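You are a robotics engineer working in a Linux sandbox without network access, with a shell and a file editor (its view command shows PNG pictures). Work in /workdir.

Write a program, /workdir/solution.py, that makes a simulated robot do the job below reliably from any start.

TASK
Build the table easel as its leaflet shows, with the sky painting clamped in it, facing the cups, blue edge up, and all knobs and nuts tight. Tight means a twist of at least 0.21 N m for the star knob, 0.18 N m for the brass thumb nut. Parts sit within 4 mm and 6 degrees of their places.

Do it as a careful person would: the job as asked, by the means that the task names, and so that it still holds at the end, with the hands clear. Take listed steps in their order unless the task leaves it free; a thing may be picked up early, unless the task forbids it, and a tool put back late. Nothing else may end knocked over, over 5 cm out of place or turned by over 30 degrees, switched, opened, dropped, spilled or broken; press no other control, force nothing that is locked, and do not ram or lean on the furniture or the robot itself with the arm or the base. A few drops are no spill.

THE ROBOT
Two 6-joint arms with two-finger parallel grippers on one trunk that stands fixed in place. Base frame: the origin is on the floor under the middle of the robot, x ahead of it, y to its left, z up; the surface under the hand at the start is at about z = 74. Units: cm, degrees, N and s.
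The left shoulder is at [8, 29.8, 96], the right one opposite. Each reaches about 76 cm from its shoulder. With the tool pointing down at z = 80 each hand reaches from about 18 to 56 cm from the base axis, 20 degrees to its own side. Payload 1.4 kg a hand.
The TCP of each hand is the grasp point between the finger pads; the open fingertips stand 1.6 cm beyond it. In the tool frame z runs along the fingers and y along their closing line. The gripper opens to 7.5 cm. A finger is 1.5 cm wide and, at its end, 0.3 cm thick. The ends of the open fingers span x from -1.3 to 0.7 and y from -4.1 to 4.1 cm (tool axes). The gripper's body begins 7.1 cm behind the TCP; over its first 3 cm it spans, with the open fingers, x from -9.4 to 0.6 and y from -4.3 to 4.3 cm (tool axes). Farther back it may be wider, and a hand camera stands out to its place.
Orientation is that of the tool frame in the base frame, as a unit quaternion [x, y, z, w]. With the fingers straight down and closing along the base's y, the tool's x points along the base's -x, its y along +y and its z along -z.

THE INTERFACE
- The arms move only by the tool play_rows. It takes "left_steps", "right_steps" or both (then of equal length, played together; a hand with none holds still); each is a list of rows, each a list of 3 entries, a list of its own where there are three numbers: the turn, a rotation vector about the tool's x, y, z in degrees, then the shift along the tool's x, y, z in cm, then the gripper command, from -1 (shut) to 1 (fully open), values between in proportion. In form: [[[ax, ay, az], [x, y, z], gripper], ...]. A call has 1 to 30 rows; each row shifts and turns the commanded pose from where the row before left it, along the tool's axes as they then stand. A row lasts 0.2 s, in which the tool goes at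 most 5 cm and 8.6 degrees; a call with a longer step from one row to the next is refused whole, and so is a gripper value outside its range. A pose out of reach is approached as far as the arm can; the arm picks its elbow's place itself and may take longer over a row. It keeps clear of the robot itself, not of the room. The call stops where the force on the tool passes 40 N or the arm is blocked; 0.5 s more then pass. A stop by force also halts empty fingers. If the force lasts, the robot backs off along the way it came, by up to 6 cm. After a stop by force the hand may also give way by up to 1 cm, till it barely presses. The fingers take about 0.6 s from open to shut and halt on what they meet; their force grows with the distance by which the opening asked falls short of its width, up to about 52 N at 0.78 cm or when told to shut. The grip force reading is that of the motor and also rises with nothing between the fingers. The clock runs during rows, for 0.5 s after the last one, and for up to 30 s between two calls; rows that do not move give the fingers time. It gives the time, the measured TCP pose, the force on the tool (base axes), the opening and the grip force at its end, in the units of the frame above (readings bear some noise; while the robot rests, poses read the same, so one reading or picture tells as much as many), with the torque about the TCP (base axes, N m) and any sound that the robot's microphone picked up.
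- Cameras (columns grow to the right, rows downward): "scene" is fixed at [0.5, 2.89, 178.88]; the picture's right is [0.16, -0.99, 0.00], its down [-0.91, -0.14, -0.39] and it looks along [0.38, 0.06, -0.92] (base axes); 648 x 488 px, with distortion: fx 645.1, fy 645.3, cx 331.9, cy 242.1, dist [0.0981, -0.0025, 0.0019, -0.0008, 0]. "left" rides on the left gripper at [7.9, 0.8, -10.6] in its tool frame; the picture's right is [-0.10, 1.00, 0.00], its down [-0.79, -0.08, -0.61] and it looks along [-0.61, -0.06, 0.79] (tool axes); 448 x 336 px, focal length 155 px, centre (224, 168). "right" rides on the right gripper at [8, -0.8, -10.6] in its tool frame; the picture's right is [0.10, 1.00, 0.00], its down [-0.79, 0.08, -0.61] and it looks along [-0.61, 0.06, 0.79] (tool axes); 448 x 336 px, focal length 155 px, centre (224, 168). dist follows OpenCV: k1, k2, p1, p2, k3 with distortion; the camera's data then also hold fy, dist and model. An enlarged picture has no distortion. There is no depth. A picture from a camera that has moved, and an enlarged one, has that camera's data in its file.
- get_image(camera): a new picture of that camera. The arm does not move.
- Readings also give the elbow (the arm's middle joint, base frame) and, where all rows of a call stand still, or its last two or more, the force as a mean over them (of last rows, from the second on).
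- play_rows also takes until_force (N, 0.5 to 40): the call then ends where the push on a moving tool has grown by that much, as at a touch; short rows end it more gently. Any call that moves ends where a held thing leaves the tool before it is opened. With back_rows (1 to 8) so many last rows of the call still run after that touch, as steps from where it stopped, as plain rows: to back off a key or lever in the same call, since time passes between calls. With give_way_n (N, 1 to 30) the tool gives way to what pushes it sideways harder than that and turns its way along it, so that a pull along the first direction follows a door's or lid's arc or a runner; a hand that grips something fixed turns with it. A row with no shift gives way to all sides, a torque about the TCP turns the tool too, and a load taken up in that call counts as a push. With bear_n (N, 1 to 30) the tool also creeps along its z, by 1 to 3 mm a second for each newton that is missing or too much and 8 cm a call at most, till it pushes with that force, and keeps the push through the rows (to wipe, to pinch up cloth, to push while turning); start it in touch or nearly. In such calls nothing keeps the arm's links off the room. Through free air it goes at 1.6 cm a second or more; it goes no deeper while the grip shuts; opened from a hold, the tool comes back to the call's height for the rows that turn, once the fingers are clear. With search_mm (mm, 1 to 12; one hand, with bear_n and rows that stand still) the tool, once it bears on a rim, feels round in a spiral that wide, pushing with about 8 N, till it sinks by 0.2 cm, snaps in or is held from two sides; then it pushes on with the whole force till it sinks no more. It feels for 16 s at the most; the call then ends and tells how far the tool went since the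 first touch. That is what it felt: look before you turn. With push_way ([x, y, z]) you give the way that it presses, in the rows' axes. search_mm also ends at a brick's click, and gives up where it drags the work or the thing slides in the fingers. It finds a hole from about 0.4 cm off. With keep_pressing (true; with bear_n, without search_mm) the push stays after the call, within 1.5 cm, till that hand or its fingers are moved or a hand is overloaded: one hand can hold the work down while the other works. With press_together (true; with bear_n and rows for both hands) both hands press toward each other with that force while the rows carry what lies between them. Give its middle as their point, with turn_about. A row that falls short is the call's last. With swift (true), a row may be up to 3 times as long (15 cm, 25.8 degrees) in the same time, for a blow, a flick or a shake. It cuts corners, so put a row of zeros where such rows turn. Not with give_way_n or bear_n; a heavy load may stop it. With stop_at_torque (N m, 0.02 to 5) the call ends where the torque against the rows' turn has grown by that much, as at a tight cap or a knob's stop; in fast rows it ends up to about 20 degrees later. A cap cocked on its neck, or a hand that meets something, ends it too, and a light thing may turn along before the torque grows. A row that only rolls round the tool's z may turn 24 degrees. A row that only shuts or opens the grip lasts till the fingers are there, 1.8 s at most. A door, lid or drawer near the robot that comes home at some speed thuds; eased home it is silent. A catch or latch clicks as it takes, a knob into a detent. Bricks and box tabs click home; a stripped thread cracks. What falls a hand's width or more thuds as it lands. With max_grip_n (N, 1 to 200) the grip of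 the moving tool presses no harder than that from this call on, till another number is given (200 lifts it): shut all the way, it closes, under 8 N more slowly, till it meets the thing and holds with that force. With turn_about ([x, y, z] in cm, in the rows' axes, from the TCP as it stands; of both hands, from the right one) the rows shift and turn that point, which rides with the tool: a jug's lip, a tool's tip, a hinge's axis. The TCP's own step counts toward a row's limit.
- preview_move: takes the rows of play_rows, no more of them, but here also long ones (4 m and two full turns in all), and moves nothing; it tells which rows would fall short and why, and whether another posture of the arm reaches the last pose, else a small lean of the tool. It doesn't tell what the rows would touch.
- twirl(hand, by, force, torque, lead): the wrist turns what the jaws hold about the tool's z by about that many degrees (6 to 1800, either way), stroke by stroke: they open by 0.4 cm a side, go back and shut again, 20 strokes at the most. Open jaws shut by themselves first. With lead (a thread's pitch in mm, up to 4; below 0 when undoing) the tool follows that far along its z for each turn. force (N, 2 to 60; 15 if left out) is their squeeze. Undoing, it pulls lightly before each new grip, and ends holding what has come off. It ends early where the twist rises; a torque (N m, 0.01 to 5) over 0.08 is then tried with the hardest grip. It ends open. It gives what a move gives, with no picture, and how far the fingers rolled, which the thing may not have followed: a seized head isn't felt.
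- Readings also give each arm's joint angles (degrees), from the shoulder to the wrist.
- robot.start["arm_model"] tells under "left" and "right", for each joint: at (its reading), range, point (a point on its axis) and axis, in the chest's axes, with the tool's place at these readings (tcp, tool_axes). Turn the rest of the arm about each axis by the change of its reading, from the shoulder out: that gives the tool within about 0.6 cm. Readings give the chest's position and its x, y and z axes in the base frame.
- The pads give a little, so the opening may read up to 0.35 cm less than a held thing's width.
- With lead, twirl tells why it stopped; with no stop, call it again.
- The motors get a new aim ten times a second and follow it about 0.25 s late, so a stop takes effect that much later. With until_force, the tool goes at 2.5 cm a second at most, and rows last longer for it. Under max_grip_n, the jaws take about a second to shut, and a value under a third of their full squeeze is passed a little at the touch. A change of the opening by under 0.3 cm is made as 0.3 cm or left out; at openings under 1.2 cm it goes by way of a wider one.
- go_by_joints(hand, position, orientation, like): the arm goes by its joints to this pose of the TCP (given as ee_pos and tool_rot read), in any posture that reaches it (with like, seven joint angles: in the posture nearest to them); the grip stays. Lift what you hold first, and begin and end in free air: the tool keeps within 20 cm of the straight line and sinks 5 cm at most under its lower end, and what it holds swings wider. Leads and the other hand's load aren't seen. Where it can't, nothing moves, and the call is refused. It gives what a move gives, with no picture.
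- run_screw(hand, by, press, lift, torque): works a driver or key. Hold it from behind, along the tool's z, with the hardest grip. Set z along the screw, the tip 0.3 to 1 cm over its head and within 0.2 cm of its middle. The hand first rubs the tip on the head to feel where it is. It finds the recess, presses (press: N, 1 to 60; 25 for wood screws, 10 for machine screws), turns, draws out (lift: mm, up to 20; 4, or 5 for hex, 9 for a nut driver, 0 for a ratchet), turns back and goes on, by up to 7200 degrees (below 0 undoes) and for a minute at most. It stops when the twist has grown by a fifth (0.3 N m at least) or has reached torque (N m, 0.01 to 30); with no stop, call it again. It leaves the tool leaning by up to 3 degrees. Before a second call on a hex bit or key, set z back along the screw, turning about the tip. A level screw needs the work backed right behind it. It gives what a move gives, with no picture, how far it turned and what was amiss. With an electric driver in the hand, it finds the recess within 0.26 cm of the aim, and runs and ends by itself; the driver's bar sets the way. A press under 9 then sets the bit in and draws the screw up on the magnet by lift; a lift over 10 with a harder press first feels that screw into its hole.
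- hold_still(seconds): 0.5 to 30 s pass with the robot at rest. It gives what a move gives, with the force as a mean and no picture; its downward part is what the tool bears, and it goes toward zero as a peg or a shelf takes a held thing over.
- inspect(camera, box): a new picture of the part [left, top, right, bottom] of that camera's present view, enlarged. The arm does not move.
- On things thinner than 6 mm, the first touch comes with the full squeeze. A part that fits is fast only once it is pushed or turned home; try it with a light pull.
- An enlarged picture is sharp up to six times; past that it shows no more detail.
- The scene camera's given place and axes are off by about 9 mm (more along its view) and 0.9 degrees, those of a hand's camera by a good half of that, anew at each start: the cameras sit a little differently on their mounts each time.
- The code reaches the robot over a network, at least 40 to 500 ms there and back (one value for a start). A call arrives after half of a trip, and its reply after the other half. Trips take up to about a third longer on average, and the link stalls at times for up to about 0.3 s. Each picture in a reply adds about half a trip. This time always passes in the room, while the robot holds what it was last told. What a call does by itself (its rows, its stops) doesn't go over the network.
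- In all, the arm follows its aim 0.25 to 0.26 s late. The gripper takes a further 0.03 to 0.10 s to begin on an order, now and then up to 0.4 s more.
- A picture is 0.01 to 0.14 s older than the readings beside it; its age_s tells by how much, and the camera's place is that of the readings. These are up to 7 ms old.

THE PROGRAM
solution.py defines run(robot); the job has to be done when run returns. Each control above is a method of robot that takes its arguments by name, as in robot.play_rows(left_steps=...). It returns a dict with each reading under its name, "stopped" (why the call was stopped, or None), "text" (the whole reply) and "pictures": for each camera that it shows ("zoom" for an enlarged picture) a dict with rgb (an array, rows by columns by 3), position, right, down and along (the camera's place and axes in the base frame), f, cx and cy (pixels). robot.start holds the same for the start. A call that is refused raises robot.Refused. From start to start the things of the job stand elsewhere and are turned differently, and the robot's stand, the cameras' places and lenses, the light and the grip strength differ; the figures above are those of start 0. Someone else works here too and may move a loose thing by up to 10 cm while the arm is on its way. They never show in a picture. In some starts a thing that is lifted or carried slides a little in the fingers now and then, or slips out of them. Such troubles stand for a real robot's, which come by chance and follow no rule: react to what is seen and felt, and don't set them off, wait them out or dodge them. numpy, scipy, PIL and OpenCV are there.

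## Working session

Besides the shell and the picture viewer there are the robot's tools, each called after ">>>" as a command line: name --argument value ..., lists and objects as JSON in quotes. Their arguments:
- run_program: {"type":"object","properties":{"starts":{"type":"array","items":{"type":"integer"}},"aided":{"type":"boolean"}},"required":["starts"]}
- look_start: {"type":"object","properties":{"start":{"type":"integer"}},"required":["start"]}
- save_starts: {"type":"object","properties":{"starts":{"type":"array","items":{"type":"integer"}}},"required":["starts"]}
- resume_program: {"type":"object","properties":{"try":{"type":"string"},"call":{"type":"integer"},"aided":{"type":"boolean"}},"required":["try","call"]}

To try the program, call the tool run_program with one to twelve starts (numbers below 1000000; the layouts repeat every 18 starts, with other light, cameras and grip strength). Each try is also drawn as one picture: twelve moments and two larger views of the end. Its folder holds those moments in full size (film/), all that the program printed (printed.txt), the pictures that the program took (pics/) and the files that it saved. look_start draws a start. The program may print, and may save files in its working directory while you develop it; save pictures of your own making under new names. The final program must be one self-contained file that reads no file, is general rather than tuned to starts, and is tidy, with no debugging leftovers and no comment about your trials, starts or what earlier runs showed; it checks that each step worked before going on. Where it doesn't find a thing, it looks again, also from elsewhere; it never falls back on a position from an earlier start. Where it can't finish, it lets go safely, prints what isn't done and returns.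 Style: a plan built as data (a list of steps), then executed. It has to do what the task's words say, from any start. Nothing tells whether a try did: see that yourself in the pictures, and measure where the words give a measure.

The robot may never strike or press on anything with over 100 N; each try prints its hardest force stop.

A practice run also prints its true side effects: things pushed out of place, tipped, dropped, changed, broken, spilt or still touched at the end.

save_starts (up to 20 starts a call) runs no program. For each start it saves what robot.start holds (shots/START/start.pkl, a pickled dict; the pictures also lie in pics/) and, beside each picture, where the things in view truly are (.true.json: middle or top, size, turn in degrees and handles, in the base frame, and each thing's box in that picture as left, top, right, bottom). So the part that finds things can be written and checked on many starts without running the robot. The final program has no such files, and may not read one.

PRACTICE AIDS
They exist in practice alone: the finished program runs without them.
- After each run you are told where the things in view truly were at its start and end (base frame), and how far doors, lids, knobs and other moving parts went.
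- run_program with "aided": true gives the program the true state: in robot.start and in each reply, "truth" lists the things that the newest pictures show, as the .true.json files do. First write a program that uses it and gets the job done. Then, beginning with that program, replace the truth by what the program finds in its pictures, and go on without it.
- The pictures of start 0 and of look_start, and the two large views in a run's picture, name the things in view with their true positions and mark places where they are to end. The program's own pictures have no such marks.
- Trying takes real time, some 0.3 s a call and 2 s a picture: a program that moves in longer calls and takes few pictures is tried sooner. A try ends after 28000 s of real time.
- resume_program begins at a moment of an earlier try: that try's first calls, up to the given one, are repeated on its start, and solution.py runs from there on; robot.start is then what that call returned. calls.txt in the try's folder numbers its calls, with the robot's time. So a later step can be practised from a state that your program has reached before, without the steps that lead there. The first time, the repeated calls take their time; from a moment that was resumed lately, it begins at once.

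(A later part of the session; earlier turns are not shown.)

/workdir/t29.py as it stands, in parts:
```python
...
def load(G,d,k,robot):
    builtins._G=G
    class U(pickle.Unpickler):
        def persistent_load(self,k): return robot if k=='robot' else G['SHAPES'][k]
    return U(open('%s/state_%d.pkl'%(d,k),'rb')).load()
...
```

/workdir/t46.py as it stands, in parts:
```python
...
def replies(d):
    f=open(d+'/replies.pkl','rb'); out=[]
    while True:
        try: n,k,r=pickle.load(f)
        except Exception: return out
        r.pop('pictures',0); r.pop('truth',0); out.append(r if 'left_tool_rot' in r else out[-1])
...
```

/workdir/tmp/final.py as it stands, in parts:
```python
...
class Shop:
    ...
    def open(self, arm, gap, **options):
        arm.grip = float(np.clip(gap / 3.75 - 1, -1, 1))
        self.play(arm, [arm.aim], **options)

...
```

```bash
cd /workdir && cat t65.py && python t65.py 046_start204 1236 1304 "cup,base" 2>&1 | cut -c1-250 | head -120
```

```text
import pickle, sys, numpy as np
run, lo, hi = sys.argv[1], int(sys.argv[2]), int(sys.argv[3])
f=open('runs/%s/replies.pkl'%run,'rb'); n=-1
np.set_printoptions(precision=2,suppress=True,linewidth=200)
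while True:
    try: name,k,r=pickle.load(f)
    except EOFError: break
    n+=1
    if lo<=n<=hi and name=='play_rows':
        s='left' if 'left_steps' in k else 'right'
        rows=k[s+'_steps']
        print(n,s,len(rows),'sum shift',np.sum([x[1] for x in rows],0),'turn',np.sum([x[0] for x in rows],0),'pos',r[s+'_ee_pos'],'rot',r[s+'_tool_rot'],'q',r[s+'_joint angles'])
        print('    ',[l for l in r['text'].split('\n') if l and not l.startswith(('time','left_','right_','chest','truth'))][:4])
        print('    ',[(t['name'],t['centre'],t['yaw'],t['tilt']) for t in r.get('truth',[]) if t['name'] in sys.argv[4].split(',')])
1238 left 30 sum shift [ 3.2  20.38 -7.64] turn [-55.83  -3.44 -33.22] pos [34.69, -1.03, 80.64] rot [-0.034, 0.91, 0.019, 0.412] q [59.0, 30.5, 0.0, 116.3, 6.4, 132.4, 52.8]
     ["left joints allow a turn about the tool's z of: [180.0, -60.0]"]
     []
1239 left 1 sum shift [0.29 0.69 0.23] turn [-0.91  0.16 -0.4 ] pos [34.52, -0.37, 80.19] rot [-0.042, 0.91, 0.023, 0.411] q [58.8, 30.5, 0.0, 117.4, 6.2, 132.7, 53.8]
     ["left joints allow a turn about the tool's z of: [180.0, -60.0]"]
     []
1240 right 30 sum shift [42.89 32.69 28.27] turn [-2.27 39.42 33.28] pos [51.74, -18.52, 98.19] rot [0.75, 0.624, 0.192, -0.103] q [1.3, 31.6, 0.0, 71.7, 66.1, 67.0, 103.9]
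     ["right joints allow a turn about the tool's z of: [10.0, -230.0]"]
     []
1241 right 3 sum shift [ 5.04 -2.68  3.99] turn [5.9  1.07 2.78] pos [50.6, -11.75, 96.35] rot [0.756, 0.614, 0.166, -0.151] q [9.6, 34.5, 0.0, 71.6, 65.3, 65.4, 113.2]
     ["right joints allow a turn about the tool's z of: [0.0, -240.0]"]
     []
1246 left 10 sum shift [0.67 0.18 0.31] turn [-0.16 -0.14 -0.48] pos [34.67, -0.27, 79.57] rot [-0.051, 0.908, 0.023, 0.415] q [58.8, 31.6, 0.0, 117.8, 4.7, 133.3, 54.8]
     ["left joints allow a turn about the tool's z of: [180.0, -60.0]"]
     []
1247 left 10 sum shift [0.09 0.12 0.05] turn [ 0.01 -0.14  0.02] pos [34.7, -0.23, 79.35] rot [-0.052, 0.907, 0.022, 0.416] q [58.7, 31.9, 0.0, 118.2, 3.7, 133.4, 54.6]
     ["left joints allow a turn about the tool's z of: [170.0, -60.0]"]
     []
1251 left 10 sum shift [ 0.08 -0.02 -0.25] turn [0.18 0.12 0.12] pos [34.65, -0.35, 79.34] rot [-0.05, 0.909, 0.022, 0.414] q [58.8, 32.0, 0.0, 118.0, 4.1, 133.2, 54.6]
     ["left joints allow a turn about the tool's z of: [170.0, -60.0]"]
     []
1255 left 10 sum shift [-0.09  0.15 -0.12] turn [ 0.12 -0.15 -0.06] pos [34.8, -0.21, 79.27] rot [-0.051, 0.907, 0.021, 0.417] q [58.6, 32.0, 0.0, 118.5, 3.0, 133.3, 54.3]
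     ["left joints allow a turn about the tool's z of: [170.0, -60.0]"]
     []
1256 left 10 sum shift [-0.03  0.03 -0.28] turn [0.06 0.25 0.11] pos [34.7, -0.24, 79.4] rot [-0.05, 0.909, 0.021, 0.414] q [58.6, 31.7, 0.0, 118.2, 3.9, 133.1, 54.4]
     ["left joints allow a turn about the tool's z of: [180.0, -60.0]"]
     []
1257 left 12 sum shift [0.85 0.11 0.5 ] turn [ 0.03 -0.12 -0.01] pos [35.26, -0.44, 78.82] rot [-0.055, 0.901, 0.022, 0.431] q [58.7, 33.6, 0.0, 118.2, 0.7, 134.9, 54.2]
     ["left joints allow a turn about the tool's z of: [150.0, -60.0]"]
     []
1261 left 4 sum shift [-0.91 -0.23 -0.13] turn [-0.3  -1.98 -0.54] pos [35.23, -0.37, 78.94] rot [-0.055, 0.9, 0.023, 0.432] q [58.8, 33.3, 0.0, 118.3, 1.1, 135.1, 54.2]
     ["left joints allow a turn about the tool's z of: [160.0, -60.0]"]
     []
1262 left 10 sum shift [ 0.51  0.54 -0.45] turn [-0.14  2.91  0.84] pos [34.62, -0.1, 78.81] rot [-0.052, 0.911, 0.023, 0.409] q [58.4, 32.5, 0.0, 118.2, 3.8, 132.5, 54.8]
     ["left joints allow a turn about the tool's z of: [160.0, -60.0]"]
     []
1263 left 10 sum shift [-0.01  0.12 -0.08] turn [-0.04  0.14  0.35] pos [34.78, -0.13, 78.73] rot [-0.048, 0.912, 0.024, 0.407] q [58.2, 32.8, 0.0, 117.8, 4.0, 132.3, 54.3]
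     ["left joints allow a turn about the tool's z of: [170.0, -60.0]"]
     []
1264 left 10 sum shift [ 0.02  0.14 -0.22] turn [-0.07 -0.08 -0.09] pos [34.75, -0.18, 78.72] rot [-0.051, 0.911, 0.022, 0.408] q [58.3, 32.8, 0.0, 118.0, 3.6, 132.4, 54.5]
     ["left joints allow a turn about the tool's z of: [160.0, -60.0]"]
     []
1268 left 10 sum shift [-0.04  0.07 -0.32] turn [-0.19 -0.15  0.24] pos [34.61, -0.08, 78.83] rot [-0.048, 0.911, 0.026, 0.409] q [58.5, 32.5, 0.0, 118.0, 4.1, 132.7, 54.4]
     ["left joints allow a turn about the tool's z of: [160.0, -60.0]"]
     []
1272 left 12 sum shift [0.79 0.08 0.48] turn [-0.03 -0.01 -0.19] pos [35.17, -0.18, 78.27] rot [-0.052, 0.906, 0.028, 0.42] q [58.4, 34.3, 0.0, 117.7, 1.9, 134.0, 54.2]
     ["left joints allow a turn about the tool's z of: [150.0, -60.0]"]
     []
1276 left 4 sum shift [-1.1  -0.1  -0.31] turn [-0.32 -1.36 -0.19] pos [35.18, -0.26, 78.65] rot [-0.051, 0.906, 0.03, 0.418] q [58.4, 33.8, 0.0, 117.1, 3.3, 133.9, 54.3]
     ["left joints allow a turn about the tool's z of: [170.0, -60.0]"]
     []
1277 left 10 sum shift [ 0.48  0.17 -0.37] turn [ 0.46  1.73 -0.08] pos [34.84, -0.2, 78.69] rot [-0.051, 0.911, 0.026, 0.409] q [58.3, 33.1, 0.0, 117.5, 4.0, 132.6, 54.6]
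     ["left joints allow a turn about the tool's z of: [160.0, -60.0]"]
     []
1278 left 10 sum shift [ 0.23  0.16 -0.13] turn [ 0.27  0.34 -0.14] pos [34.65, -0.25, 78.55] rot [-0.052, 0.911, 0.019, 0.408] q [58.3, 33.0, 0.0, 118.2, 3.1, 132.3, 54.8]
     ["left joints allow a turn about the tool's z of: [160.0, -60.0]"]
     []
1279 left 10 sum shift [-0.01  0.16 -0.1 ] turn [-0.27  0.13  0.2 ] pos [34.79, -0.17, 78.51] rot [-0.055, 0.911, 0.021, 0.408] q [58.1, 33.2, 0.0, 117.9, 3.3, 132.3, 55.0]
     ["left joints allow a turn about the tool's z of: [160.0, -60.0]"]
     []
1283 left 10 sum shift [ 0.04  0.13 -0.25] turn [-0.09 -0.09  0.28] pos [34.82, -0.17, 78.51] rot [-0.051, 0.91, 0.022, 0.411] q [58.3, 33.2, 0.0, 118.0, 2.8, 132.8, 54.5]
     ["left joints allow a turn about the tool's z of: [160.0, -60.0]"]
     []
1284 left 10 sum shift [ 0.08  0.15 -0.28] turn [-0.2   0.36  0.03] pos [34.53, -0.25, 78.61] rot [-0.052, 0.912, 0.024, 0.406] q [58.5, 33.0, 0.0, 117.6, 4.4, 132.4, 55.3]
     ["left joints allow a turn about the tool's z of: [160.0, -60.0]"]
     []
1285 left 10 sum shift [-0.03  0.16 -0.04] turn [ 0.07 -0.17  0.01] pos [34.73, -0.15, 78.53] rot [-0.054, 0.911, 0.023, 0.408] q [58.2, 33.1, 0.0, 117.8, 3.7, 132.4, 55.0]
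     ["left joints allow a turn about the tool's z of: [150.0, -60.0]"]
     []
1289 left 12 sum shift [0.85 0.19 0.46] turn [ 0.04 -0.01  0.15] pos [35.27, -0.16, 77.96] rot [-0.056, 0.904, 0.024, 0.424] q [58.3, 34.8, 0.0, 118.3, 0.1, 134.2, 54.3]
     ["left joints allow a turn about the tool's z of: [140.0, -60.0]"]
     []
1293 left 4 sum shift [-0.82 -0.14  0.02] turn [-0.19 -1.99 -0.51] pos [35.44, -0.11, 78.06] rot [-0.058, 0.901, 0.024, 0.428] q [58.2, 34.6, 0.0, 118.6, -0.4, 134.7, 54.3]
     ["left joints allow a turn about the tool's z of: [160.0, -60.0]"]
     []
1294 left 13 sum shift [ 1.26  0.03 -0.99] turn [-0.11  6.07  1.49] pos [34.66, -0.27, 78.25] rot [-0.053, 0.916, 0.031, 0.395] q [58.1, 34.1, 0.0, 115.9, 6.5, 131.6, 55.7]
     ["left joints allow a turn about the tool's z of: [150.0, -60.0]"]
     []
1295 left 13 sum shift [ 1.04  0.07 -0.27] turn [0.65 2.49 0.71] pos [34.57, -0.31, 78.06] rot [-0.051, 0.917, 0.031, 0.394] q [58.2, 34.4, 0.0, 115.8, 6.5, 131.6, 55.7]
     ["left joints allow a turn about the tool's z of: [150.0, -60.0]"]
     []
1296 left 10 sum shift [ 0.58  0.09 -0.28] turn [0.41 1.63 0.34] pos [34.57, -0.32, 77.94] rot [-0.051, 0.919, 0.031, 0.39] q [58.1, 34.6, 0.0, 115.7, 6.6, 131.1, 55.6]
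     ["left joints allow a turn about the tool's z of: [140.0, -60.0]"]
     []
1297 left 10 sum shift [ 0.44  0.1  -0.31] turn [0.37 1.08 0.27] pos [34.47, -0.39, 77.95] rot [-0.049, 0.919, 0.029, 0.391] q [58.2, 34.5, 0.0, 115.8, 6.4, 131.0, 55.5]
     ["left hand out of reach, approached as far as the arm can: row 6 (row 6: the arm would meet the robot's body; short by 1.2 cm and 2.0 degrees)", "left joints allow a turn about the tool's z of: [140.0, -60.0]"]
     []
1298 left 10 sum shift [ 0.66  0.17 -0.31] turn [0.31 1.91 0.33] pos [34.46, -0.39, 77.95] rot [-0.049, 0.919, 0.03, 0.391] q [58.2, 34.5, 0.0, 115.8, 6.5, 131.0, 55.5]
     ["left hand out of reach, approached as far as the arm can: row 1 (row 1: the arm would meet the robot's body; short by 0.6 cm and 2.0 degrees)", "left joints allow a turn about the tool's z of: [140.0, -60.0]"]
     []
1299 left 10 sum shift [ 0.65  0.17 -0.31] turn [0.42 1.91 0.29] pos [34.45, -0.39, 77.95] rot [-0.049, 0.919, 0.03, 0.391] q [58.2, 34.5, 0.0, 115.8, 6.5, 131.0, 55.5]
     ["left hand out of reach, approached as far as the arm can: row 1 (row 1: the arm would meet the robot's body; short by 0.7 cm and 2.0 degrees)", "left joints allow a turn about the tool's z of: [140.0, -60.0]"]
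     []
1300 left 4 sum shift [-0.53  0.02 -0.51] turn [-0.  0.  0.] pos [34.09, -0.47, 78.25] rot [-0.042, 0.924, 0.03, 0.379] q [58.3, 33.8, 0.0, 115.3, 8.3, 129.8, 55.2]
     ["left joints allow a turn about the tool's z of: [160.0, -60.0]"]
     []
1301 right 24 sum shift [-45.77 -33.44 -29.87] turn [ -0.17 -42.46 -26.37] pos [7.64, -59.81, 107.17] rot [0.675, 0.716, -0.12, 0.128] q [-86.9, 0.1, 0.0, 83.1, 76.5, 89.9, -0.3]
     ["right joints allow a turn about the tool's z of: [120.0, -120.0]"]
     []
1302 left 30 sum shift [  2.3  -50.7  -19.02] turn [ 76.88  50.01 -44.58] pos [33.63, -17.37, 119.82] rot [0.094, -0.693, 0.713, 0.056] q [44.5, 20.0, 0.0, 89.4, -21.1, 47.7, 103.3]
     ["left joints allow a turn about the tool's z of: [220.0, -10.0]"]
     []
1303 left 30 sum shift [-60.28  28.8  -24.78] turn [-50.61 -76.58  15.14] pos [53.36, 44.18, 106.92] rot [-0.473, 0.777, -0.179, 0.375] q [-24.9, 16.1, 0.0, 80.2, 36.3, 75.6, 44.0]
     ["left joints allow a turn about the tool's z of: [160.0, -70.0]"]
     []
1304 left 22 sum shift [ -8.38  47.35 -12.19] turn [-58.08   0.34  -7.8 ] pos [9.54, 61.57, 108.1] rot [-0.681, 0.705, 0.173, 0.097] q [-79.6, 4.2, 0.0, 77.1, 77.8, 99.5, 6.7]
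     ["left joints allow a turn about the tool's z of: [130.0, -110.0]"]
     []
```

```bash
cd /workdir && sed -n '1530,1600p' runs/046_start204/log.txt | grep study | cut -c1-330
```

```text
2414 #1250   study 332 base 0.88/728 beam 0.72/466 ledge 0.84/378 upright 0.61/18 painting 0.84/142 cup 0.73/44 cup 0.84/241 knob 0.51/68 knob 0.68/149 peg 0.65/34
2417 #1254   study 333 base 0.86/719 beam 0.69/483 ledge 0.83/379 upright 0.72/18 painting 0.85/142 cup 0.64/44 cup 0.84/250 knob 0.51/67 knob 0.70/149 peg 0.67/33
2427 #1260   study 334 base 0.88/694 beam 0.68/381 ledge 0.94/412 upright 0.65/17 painting 0.88/138 cup 0.77/39 cup 0.36/214 knob 0.46/56 knob 0.50/163 peg 0.71/35
2427 #1260   study 335 cup 0.56/254
2439 #1267   study 336 base 0.86/719 beam 0.59/468 ledge 0.86/368 upright 0.76/17 painting 0.85/138 cup 0.69/45 cup 0.63/256 knob 0.56/63 knob 0.71/147 peg 0.79/34
2442 #1271   study 337 base 0.86/723 beam 0.58/419 ledge 0.86/370 upright 0.82/17 painting 0.87/141 cup 0.70/46 cup 0.58/260 knob 0.55/64 knob 0.71/150 peg 0.61/33
2447 #1275   study 338 base 0.88/699 beam 0.67/349 ledge 0.93/405 upright 0.76/17 painting 0.90/135 cup 0.72/40 cup 0.32/167 knob 0.47/55 knob 0.54/163 peg 0.78/36
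2447 #1275   study 339 cup 0.60/243
2459 #1282   study 340 base 0.85/713 beam 0.73/350 ledge 0.90/367 upright 0.65/17 painting 0.91/142 cup 0.79/43 cup 0.45/253 knob 0.50/60 knob 0.47/148 peg 0.88/34
2459 #1282   study 341 cup 0.51/256
2468 #1288   study 342 base 0.86/716 beam 0.70/356 ledge 0.91/368 upright 0.76/17 painting 0.86/143 cup 0.77/44 cup 0.38/257 knob 0.58/60 knob 0.45/151 peg 0.70/33
2468 #1288   study 343 cup 0.48/261
2473 #1292   study 344 base 0.87/690 beam 0.72/327 ledge 0.92/429 upright 0.72/18 painting 0.92/106 cup 0.53/38 cup 0.38/193 knob 0.38/52 knob 0.48/160 peg 0.61/38
2473 #1292   study 345 cup 0.59/191
```

```bash
cd /workdir && cat mont.py && python mont.py tmp/m.jpg 2 0.8 runs/046_start204/v333.jpg runs/046_start204/v335.jpg runs/046_start204/v337.jpg runs/046_start204/v345.jpg && python - <<'E'
import pickle
f=open('runs/046_start204/replies.pkl','rb'); n=-1
while True:
    try: name,k,r=pickle.load(f)
    except EOFError: break
    n+=1
    if 1230<=n<=1305 and name!='play_rows':
        print(n,name,k.get('camera'),[(t['name'],t['centre'],t['yaw'],t['tilt']) for t in r.get('truth',[]) if 'cup' in t['name'] or 'base' in t['name']])
E
```

```text
import sys,glob
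from PIL import Image, ImageDraw
def mont(files,out,cols=3,scale=1.0):
    ims=[Image.open(f).convert('RGB') for f in files]
    w=int(max(i.width for i in ims)*scale);h=int(max(i.height for i in ims)*scale)
    rows=(len(ims)+cols-1)//cols
    W=Image.new('RGB',(w*cols,h*rows))
    for k,(im,f) in enumerate(zip(ims,files)):
        if scale!=1: im=im.resize((int(im.width*scale),int(im.height*scale)),Image.LANCZOS)
        d=ImageDraw.Draw(im); d.text((3,3),f.split('/')[-1],fill=(255,255,0))
        W.paste(im,((k%cols)*w,(k//cols)*h))
    W.save(out)
if __name__=='__main__':
    mont(sys.argv[4:],sys.argv[1],int(sys.argv[2]),float(sys.argv[3]))
1230 inspect left [('easel base', [36.4, 7.7, 77.5], -70.0, 0), ('dipper cup', [30.3, 12.9, 76.7], 82.0, 0), ('dipper cup', [39.2, -26.2, 75.7], 37.0, 0)]
1236 get_image left [('easel base', [36.4, 7.7, 77.5], -70.0, 0), ('dipper cup', [30.3, 12.9, 76.7], 82.0, 0), ('dipper cup', [39.3, -26.2, 79.8], 37.0, 0)]
1237 inspect left [('easel base', [36.4, 7.7, 77.5], -70.0, 0), ('dipper cup', [30.3, 12.9, 76.7], 82.0, 0), ('dipper cup', [39.3, -26.2, 79.8], 37.0, 0)]
1242 get_image right [('easel base', [36.4, 7.7, 77.5], -70.0, 0), ('dipper cup', [30.3, 12.9, 76.7], 82.0, 0), ('dipper cup', [34.9, -0.4, 78.9], 101.0, 1)]
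1243 get_image left [('easel base', [36.4, 7.7, 77.5], -70.0, 0), ('dipper cup', [30.3, 12.9, 76.7], 82.0, 0), ('dipper cup', [34.9, -0.4, 78.9], 101.0, 1)]
1244 inspect left [('easel base', [36.4, 7.7, 77.5], -70.0, 0), ('dipper cup', [30.3, 12.9, 76.7], 82.0, 0), ('dipper cup', [34.9, -0.4, 78.9], 101.0, 1)]
1245 inspect right [('easel base', [36.4, 7.7, 77.5], -70.0, 0), ('dipper cup', [30.3, 12.9, 76.7], 82.0, 0), ('dipper cup', [34.9, -0.4, 78.9], 101.0, 1)]
1248 get_image left [('easel base', [36.4, 7.7, 77.5], -70.0, 0), ('dipper cup', [30.3, 12.9, 76.7], 82.0, 0), ('dipper cup', [35.2, -0.1, 78.1], 103.0, 0)]
1249 inspect left [('easel base', [36.4, 7.7, 77.5], -70.0, 0), ('dipper cup', [30.3, 12.9, 76.7], 82.0, 0), ('dipper cup', [35.2, -0.1, 78.1], 103.0, 0)]
1250 inspect right [('easel base', [36.4, 7.7, 77.5], -70.0, 0), ('dipper cup', [30.3, 12.9, 76.7], 82.0, 0), ('dipper cup', [35.2, -0.1, 78.1], 103.0, 0)]
1252 get_image left [('easel base', [36.4, 7.7, 77.5], -70.0, 0), ('dipper cup', [30.3, 12.9, 76.7], 82.0, 0), ('dipper cup', [35.0, -0.3, 78.0], 102.0, 0)]
1253 inspect left [('easel base', [36.4, 7.7, 77.5], -70.0, 0), ('dipper cup', [30.3, 12.9, 76.7], 82.0, 0), ('dipper cup', [35.0, -0.3, 78.0], 102.0, 0)]
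1254 inspect right [('easel base', [36.4, 7.7, 77.5], -70.0, 0), ('dipper cup', [30.3, 12.9, 76.7], 82.0, 0), ('dipper cup', [35.0, -0.3, 78.0], 102.0, 0)]
1258 get_image left [('easel base', [36.4, 7.7, 77.5], -70.0, 0), ('dipper cup', [30.3, 12.9, 76.7], 82.0, 0), ('dipper cup', [35.4, -0.5, 77.8], 106.0, 7)]
1259 inspect left [('easel base', [36.4, 7.7, 77.5], -70.0, 0), ('dipper cup', [30.3, 12.9, 76.7], 82.0, 0), ('dipper cup', [35.4, -0.5, 77.8], 106.0, 7)]
1260 inspect right [('easel base', [36.4, 7.7, 77.5], -70.0, 0), ('dipper cup', [30.3, 12.9, 76.7], 82.0, 0), ('dipper cup', [35.4, -0.5, 77.8], 106.0, 7)]
1265 get_image left [('easel base', [36.4, 7.7, 77.5], -70.0, 0), ('dipper cup', [30.3, 12.9, 76.7], 82.0, 0), ('dipper cup', [34.8, -0.2, 77.6], 106.0, 11)]
1266 inspect left [('easel base', [36.4, 7.7, 77.5], -70.0, 0), ('dipper cup', [30.3, 12.9, 76.7], 82.0, 0), ('dipper cup', [34.8, -0.2, 77.6], 106.0, 11)]
1267 inspect right [('easel base', [36.4, 7.7, 77.5], -70.0, 0), ('dipper cup', [30.3, 12.9, 76.7], 82.0, 0), ('dipper cup', [34.8, -0.2, 77.6], 106.0, 11)]
1269 get_image left [('easel base', [36.4, 7.7, 77.5], -70.0, 0), ('dipper cup', [30.3, 12.9, 76.7], 82.0, 0), ('dipper cup', [34.7, -0.1, 77.7], 106.0, 11)]
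1270 inspect left [('easel base', [36.4, 7.7, 77.5], -70.0, 0), ('dipper cup', [30.3, 12.9, 76.7], 82.0, 0), ('dipper cup', [34.7, -0.1, 77.7], 106.0, 11)]
1271 inspect right [('easel base', [36.4, 7.7, 77.5], -70.0, 0), ('dipper cup', [30.3, 12.9, 76.7], 82.0, 0), ('dipper cup', [34.7, -0.1, 77.7], 106.0, 11)]
1273 get_image left [('easel base', [36.4, 7.7, 77.5], -70.0, 0), ('dipper cup', [30.3, 12.9, 76.7], 82.0, 0), ('dipper cup', [35.1, -0.2, 77.3], 108.0, 18)]
1274 inspect left [('easel base', [36.4, 7.7, 77.5], -70.0, 0), ('dipper cup', [30.3, 12.9, 76.7], 82.0, 0), ('dipper cup', [35.1, -0.2, 77.3], 108.0, 18)]
1275 inspect right [('easel base', [36.4, 7.7, 77.5], -70.0, 0), ('dipper cup', [30.3, 12.9, 76.7], 82.0, 0), ('dipper cup', [35.1, -0.2, 77.3], 108.0, 18)]
1280 get_image left [('easel base', [36.4, 7.7, 77.5], -70.0, 0), ('dipper cup', [30.3, 12.9, 76.7], 82.0, 0), ('dipper cup', [34.6, -0.2, 77.6], 108.0, 21)]
1281 inspect left [('easel base', [36.4, 7.7, 77.5], -70.0, 0), ('dipper cup', [30.3, 12.9, 76.7], 82.0, 0), ('dipper cup', [34.6, -0.2, 77.6], 108.0, 21)]
1282 inspect right [('easel base', [36.4, 7.7, 77.5], -70.0, 0), ('dipper cup', [30.3, 12.9, 76.7], 82.0, 0), ('dipper cup', [34.6, -0.2, 77.6], 108.0, 21)]
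1286 get_image left [('easel base', [36.4, 7.7, 77.5], -70.0, 0), ('dipper cup', [30.3, 12.9, 76.7], 82.0, 0), ('dipper cup', [34.5, -0.2, 77.6], 108.0, 22)]
1287 inspect left [('easel base', [36.4, 7.7, 77.5], -70.0, 0), ('dipper cup', [30.3, 12.9, 76.7], 82.0, 0), ('dipper cup', [34.5, -0.2, 77.6], 108.0, 22)]
1288 inspect right [('easel base', [36.4, 7.7, 77.5], -70.0, 0), ('dipper cup', [30.3, 12.9, 76.7], 82.0, 0), ('dipper cup', [34.5, -0.2, 77.6], 108.0, 22)]
1290 get_image left [('easel base', [36.4, 7.7, 77.5], -70.0, 0), ('dipper cup', [30.3, 12.9, 76.7], 82.0, 0), ('dipper cup', [35.0, -0.2, 77.4], 109.0, 33)]
1291 inspect left [('easel base', [36.4, 7.7, 77.5], -70.0, 0), ('dipper cup', [30.3, 12.9, 76.7], 82.0, 0), ('dipper cup', [35.0, -0.2, 77.4], 109.0, 33)]
1292 inspect right [('easel base', [36.4, 7.7, 77.5], -70.0, 0), ('dipper cup', [30.3, 12.9, 76.7], 82.0, 0), ('dipper cup', [35.0, -0.2, 77.4], 109.0, 33)]
1305 inspect scene [('easel base', [36.4, 7.7, 77.5], -70.0, 0), ('dipper cup', [30.3, 12.9, 76.7], 82.0, 0), ('dipper cup', [8.9, 61.7, 107.5], -176.0, 67)]
```

View /workdir/tmp/m.jpg

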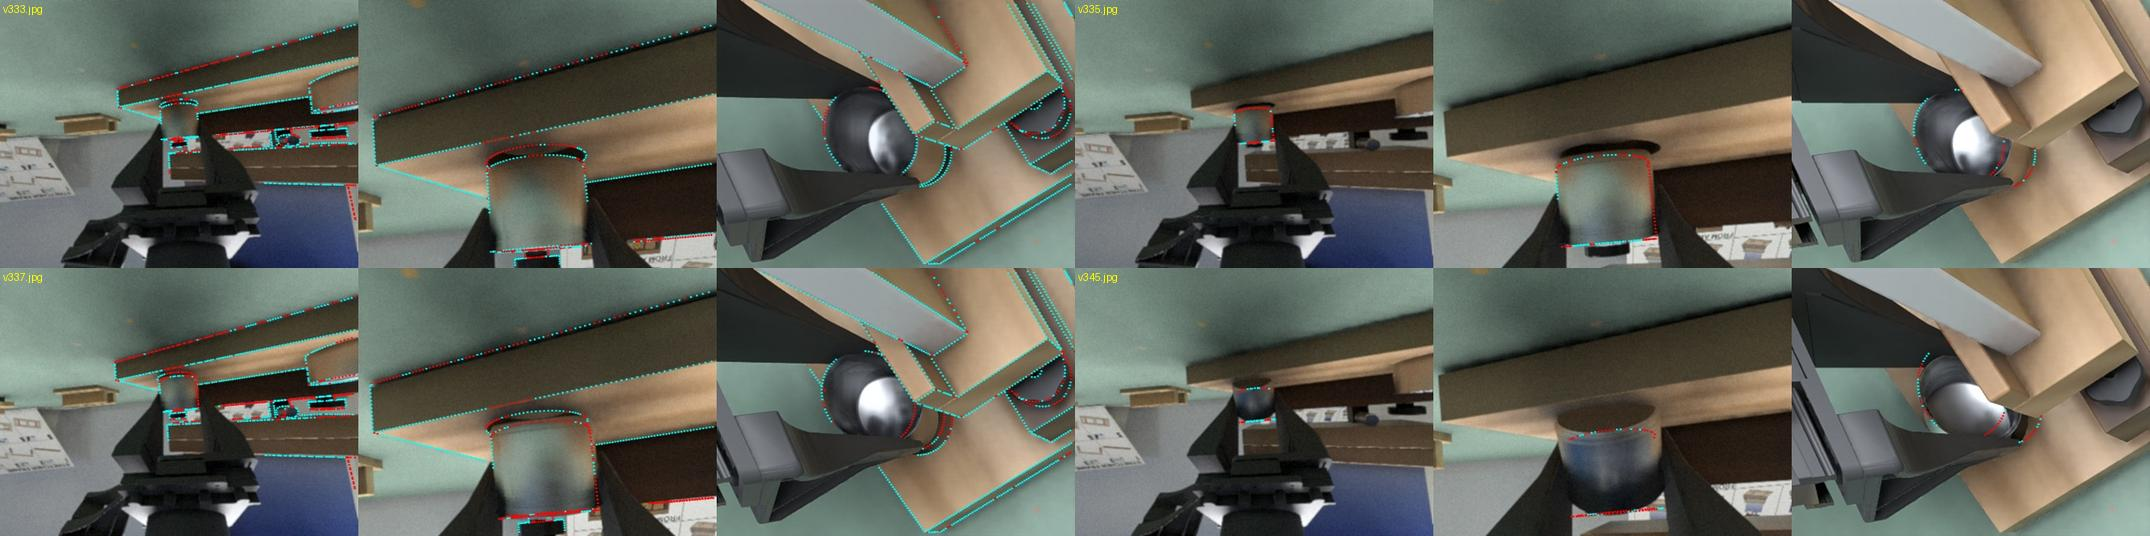

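```bash
cd /workdir && cat src/j_grasp.py
```

```text
# ---------------------------------------------------------------- choosing how to hold a part

class Grasp:
    """The tool in a part's axes, the part's width between the pads, the opening to come with, and a cost."""

    def __init__(self, pose, width, opening, cost):
        self.pose, self.width, self.opening, self.cost = pose, width, opening, cost

    def but_at(self, pose):
        return Grasp(pose, self.width, self.opening, self.cost)


def pinch(point, pitch, level, depth=0.7):
    """The tool with the point between its pads, depth beyond the TCP, raised or lowered till the fingers reach the level."""
    G = tool_at(point, 0, pitch) @ shift(-0.1, 0, -depth)
    return shift(z=level - apply(G, FINGERS[1].corners)[:, 2].min()) @ G


def across(width, opening, places, level, pitches, extra=0):
    """Grasps across a part that lies along x, from both of its ends' sides; the first place and pitch are the best."""
    return [Grasp(turn(Z, yaw) @ pinch((x, 0, 0), pitch, level), width, opening,
                  extra + abs(x - places[0]) / 4 + abs(pitch - pitches[0]) / 30)
            for yaw in (0, 180) for x in places for pitch in pitches]


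def about(width, opening, level, pitches, extra=0):
    """Grasps of a round part; the first pitch is the best."""
    return [Grasp(pinch((0, 0, 0), pitch, level), width, opening, extra + abs(pitch - pitches[0]) / 20) for pitch in pitches]


def moved(T, grasps):
    return [held.but_at(T @ held.pose) for held in grasps]


def turns(step):
    return np.array([turn(Z, angle) for angle in range(0, 360, step)])


ROUND, TWO_WAYS, ONE_WAY = turns(15), turns(180), turns(360)
LAID = turn(X, 90) @ turn(Z, 90)
BY_SOCKET = [Grasp(shift(x=k * 8.97) @ turn(Z, 90) @ pinch((0.02, 0, 0), pitch, BEAM - 0.8 - pitch / 60, 1.4), 6.07, 7.5, 3 - pitch / 5)
             for k in (-1, 1) for pitch in (-10, -14, -18, -24)]
Handling = collections.namedtuple("Handling", "turns squeeze grasps")
HANDLING = {
    "base": Handling(ONE_WAY, 200, moved(shift(0, STUD_Y, BOARD), across(4, 5.6, (0,), 0.6, (0, 15, -15, 30)))),
    "beam": Handling(TWO_WAYS, 200, across(4, 5.0, (0,), 1.4, (0, 15, 30, -15))[:4] + BY_SOCKET),
    "knob": Handling(ROUND, 200, about(3.05, 4.4, 0.25, (0, 15, 30, 45, -15))),
    "upright": Handling(TWO_WAYS, 200, [Grasp(LAID @ pinch((z, 0, 0), pitch, -0.55), 1.8, 2.6, abs(z - 9) / 3 + abs(pitch + 20) / 15)
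                                       for z in (9, 11, 13) for pitch in (-30, -20, -12, 0)]),
    "peg": Handling(ROUND, 200, about(1.4, 2.8, 3.05, (-30, -42, -20, -10, 0, 15, 30, 45))
                    + moved(LAID @ turn(Z, 180), across(1.4, 2.8, (-3.9,), -0.5, (46, 35, 20, 0, -20), 4)[:5])),
    "ledge": Handling(ONE_WAY, 200, across(5.6, 6.8, (-8.9,), 0.2, (47, 43, 51)) + across(5.6, 6.8, (0, -4), 0.3, (0, 20, -20))),
    "painting": Handling(ONE_WAY, 200, across(1.8, 3.4, (0, -4), 11.2, (20, 32, 45)) + across(1.8, 3.4, (-7.5,), 11.0, (45, 60, 75), 2)),
    "clamp": Handling(ONE_WAY, 200, across(5.8, 7.0, (0, -3, -5.5, 3), 0.3, (15, 0, 30, 45))),
    "rail": Handling(TWO_WAYS, 200, across(2.4, 3.8, (0, -2.5, 2.5, -5, 5), 0.2, (15, 0, 30, 45))[:20]),
    "nut": Handling(ROUND, 200, about(2.6, 4.0, 0.3, (25, 35, 45, 12, 0, -15))),
    "cup": Handling(ROUND, 25, about(4.2, 5.8, 1.6, (30, 42, 50, 15, 0, -15, -30))),
}
NUDGE, YIELDING = 0.9, ("beam", "upright", "ledge", "clamp", "rail", "knob", "nut", "cup")
LIFT = np.array([shift(z=height) for height in (4.5, 2, 0)])


def over(part, height):
    """The offset from which a hand comes down on a part: at a slant, close to the robot's stand."""
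    return shift(0.3 * height * (part.bounds()[0][0] < FRONT + 1.5), 0, height)


def overhang(part):
    """How far a part has to slide out from under the stand before it can be lifted."""
    return max(0.0, FRONT + 0.6 - part.bounds()[0][0])


class Option(collections.namedtuple("Option", "cost arm grasp pose")):
    """A part at a pose, held by an arm with a grasp."""

    def room(self, obstacles):
        qs = [self.arm.joints_for(lift @ self.pose @ self.grasp.pose, 1) for lift in LIFT[::2]]
        return self.arm.room(qs, self.grasp.opening, obstacles, floor=0, own=False)


def strain(arm, tools):
    """How hard runs of tool poses (along the last axis but two) are on the arm; infinite where it can't do them."""
    q = inverse(arm.side, tools)
    lens = (tools @ arm.camera.local[:, 3])[..., :3]
    barred = (STAND.distance(lens.reshape(-1, 3)).reshape(lens.shape[:-1]) < 1.5) | (lens[..., 2] < TABLE + 1.2)
    least = np.where(barred, -1, slack(q)).min(-1)
    beneath = ((lens[..., 0] < FRONT + 2.5) & (lens[..., 2] < 82)).any(-1)
    return np.where(least < 0, np.inf, np.maximum(0, 30 - least) ** 2 / 120 + np.abs(q[..., -1, 4:]) @ (1 / 90, 1 / 200) + 8 * beneath)


def ease(arm, held, kind, poses, offsets):
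    """The cost of this grasp for each of the part's poses and each of its like turns, obstacles aside."""
    tools = offsets @ (poses[..., None, :, :] @ HANDLING[kind].turns @ held.pose)[..., None, :, :]
    lowest = tools[..., 2, :] @ np.array([(x, y, z, 1) for x, _, z in TIPS for y in both(held.opening / 2)]).T
    return np.where(lowest.min((-1, -2)) < TABLE - 0.1, np.inf, strain(arm, tools))


def only_nudges(arm, qs, gap, obstacles):
    """Whether the fingertips go free, so that their sloping backs at most edge a loose part aside."""
    firm = [body for body in obstacles if body.parent or body.kind not in YIELDING]
    tips = np.vstack([cloud[cloud[:, 2] > 0.8] + (0, way * gap / 2, 0) for way, cloud in FINGER_CLOUDS.items()])
    tips = np.vstack([apply(arm.tool_of(links(arm.side, q)), tips) for q in qs])
    return clearance(tips, obstacles, floor=0) > 0.15 and arm.room(qs, gap, firm, floor=TABLE - 0.6) > 0


def screened(eye, point, obstacles):
    """Whether a part hides what lies round the point from the eye."""
    point = point + 1.2 * unit(eye - point)
    near = [body for body in obstacles if body.kind in HANDLING and np.linalg.norm(body.T[:3, 3] - point) < 25]
    return any(body.shape.hides(apply(inv(body.T), eye), apply(inv(body.T), [point]), -0.3)[0] for body in near)


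def best_turn(arm, held, kind, T, offsets, obstacles):
    """The best of the like turns of a part at T for this grasp, with the hand going through the offsets."""
    best, costs = Option(math.inf, arm, held, None), ease(arm, held, kind, T, offsets)
    for k in np.argsort(costs):
        if costs[k] >= best.cost:
            break
        qs = [arm.joints_for(offset @ T @ HANDLING[kind].turns[k] @ held.pose, 1) for offset in offsets]
        if slack(np.array(qs)).min() < 2:
            continue
        room = arm.room(qs[-1:], held.opening, obstacles, floor=TABLE - 0.6)
        if room > -NUDGE:
            room = min(room, arm.room(qs[:-1], held.opening, obstacles, floor=TABLE - 0.6))
        cost = costs[k] + 4 * max(0, 0.7 - room) + (22 * max(0, 1 - arm.room(qs[::len(qs) - 1], held.opening, [], floor=0)) ** 2 if room < 1 else 0)
        if cost < best.cost and HANDLING[kind].turns is ROUND:
            eye = (offsets[-2] @ T @ ROUND[k] @ held.pose @ arm.camera.local)[:3, 3]
            cost += 6 * screened(eye, apply(T, (0, 0, SHAPES[kind].corners[:, 2].max())), obstacles)
        if cost < best.cost and (room > 0 or room > -NUDGE and only_nudges(arm, qs, held.opening, obstacles)):
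            best = Option(cost, arm, held, T @ HANDLING[kind].turns[k])
    return best


def options(arms, kind, T, offsets, obstacles, skew=0):
    """For each arm and grasp that can serve, the best way to hold a part at T; skew: once it is turned so about the grasp."""
    found = (best_turn(arm, held, kind, T @ turn(Z, skew, held.pose[:3, 3]), offsets, obstacles) for arm in arms
             for held in HANDLING[kind].grasps + [arm.grasp] * (arm.load is not None and arm.load.kind == kind))
    return {(option.arm, option.grasp): option for option in found if option.pose is not None}


def best_pair(picks, puts):
    """The cost, pick and put of the best grasp that serves at both ends."""
    pairs = [(picks[key].cost + puts[key].cost + key[1].cost, picks[key], puts[key]) for key in picks if key in puts]
    return min(pairs, key=lambda pair: pair[0], default=(math.inf, None, None))


FINGERTIP = Grasp(np.eye(4), 0, 0, 0)
TIPS = np.array([(0.68, 0, 1.55), (-0.35, 0, 1.4)])
TOUCHES = np.array([tool_at((0, 0, 0), yaw, pitch) @ turn(Z, roll) for pitch in (0, 12, 25, 33, 40, 46, 52, 60, 70)
                    for yaw in range(0, 360, 15 if pitch else 360) for roll in range(0, 360, 30 if pitch else 15)])


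def hover(T, normal):
    return shift(*(1.5 * normal)) @ T @ shift(z=-2)


def best_touch(arms, points, normal, moves, obstacles, part=None, dent=0.4):
    """The option for setting shut fingertips on one of these points and going through the moves, denting no part deeper."""
    tips = TIPS @ TOUCHES[:, :3, :3].transpose(0, 2, 1)
    tips = tips[np.arange(len(tips)), (tips @ normal).argmin(1)]
    tools = np.array([shift(*(point - tip)) @ R for point in points for R, tip in zip(TOUCHES, tips)])
    slants = np.degrees(np.arccos(np.clip(-tools[:, :3, 2] @ normal, -1, 1)))
    runs = np.stack([hover(tools, normal)] + [shift(*move) @ tools for move in moves] + [hover(shift(*moves[-1]) @ tools, normal)], 1)
    costs = np.array([strain(arm, runs) + np.where(slants < 66, slants / 15, np.inf) for arm in arms])
    rough = np.vstack([HAND_SHAPE.corners[:8], FINGERS[-1].corners[8:], FINGERS[1].corners[8:]])
    for k in np.flatnonzero(np.isfinite(costs).any(0)):
        if clearance(np.vstack([apply(T, rough) for T in runs[k, 1:-1]]), obstacles) < 0.4:
            costs[:, k] = np.inf
    for i, k in np.argwhere(np.isfinite(costs))[np.argsort(costs[np.isfinite(costs)])][:400]:
        arm = arms[i]
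        qs = np.array([arm.joints_for(T, 1) for T in runs[k]])
        if slack(qs).min() > 1.5 and arm.room(qs, 0, obstacles) > 0.2:
            if part is None or arm.room([arm.joints_for(shift(*(dent * normal)) @ tools[k])], 0, [part]) > 0:
                return Option(costs[i, k], arm, FINGERTIP, tools[k])
    return None
```

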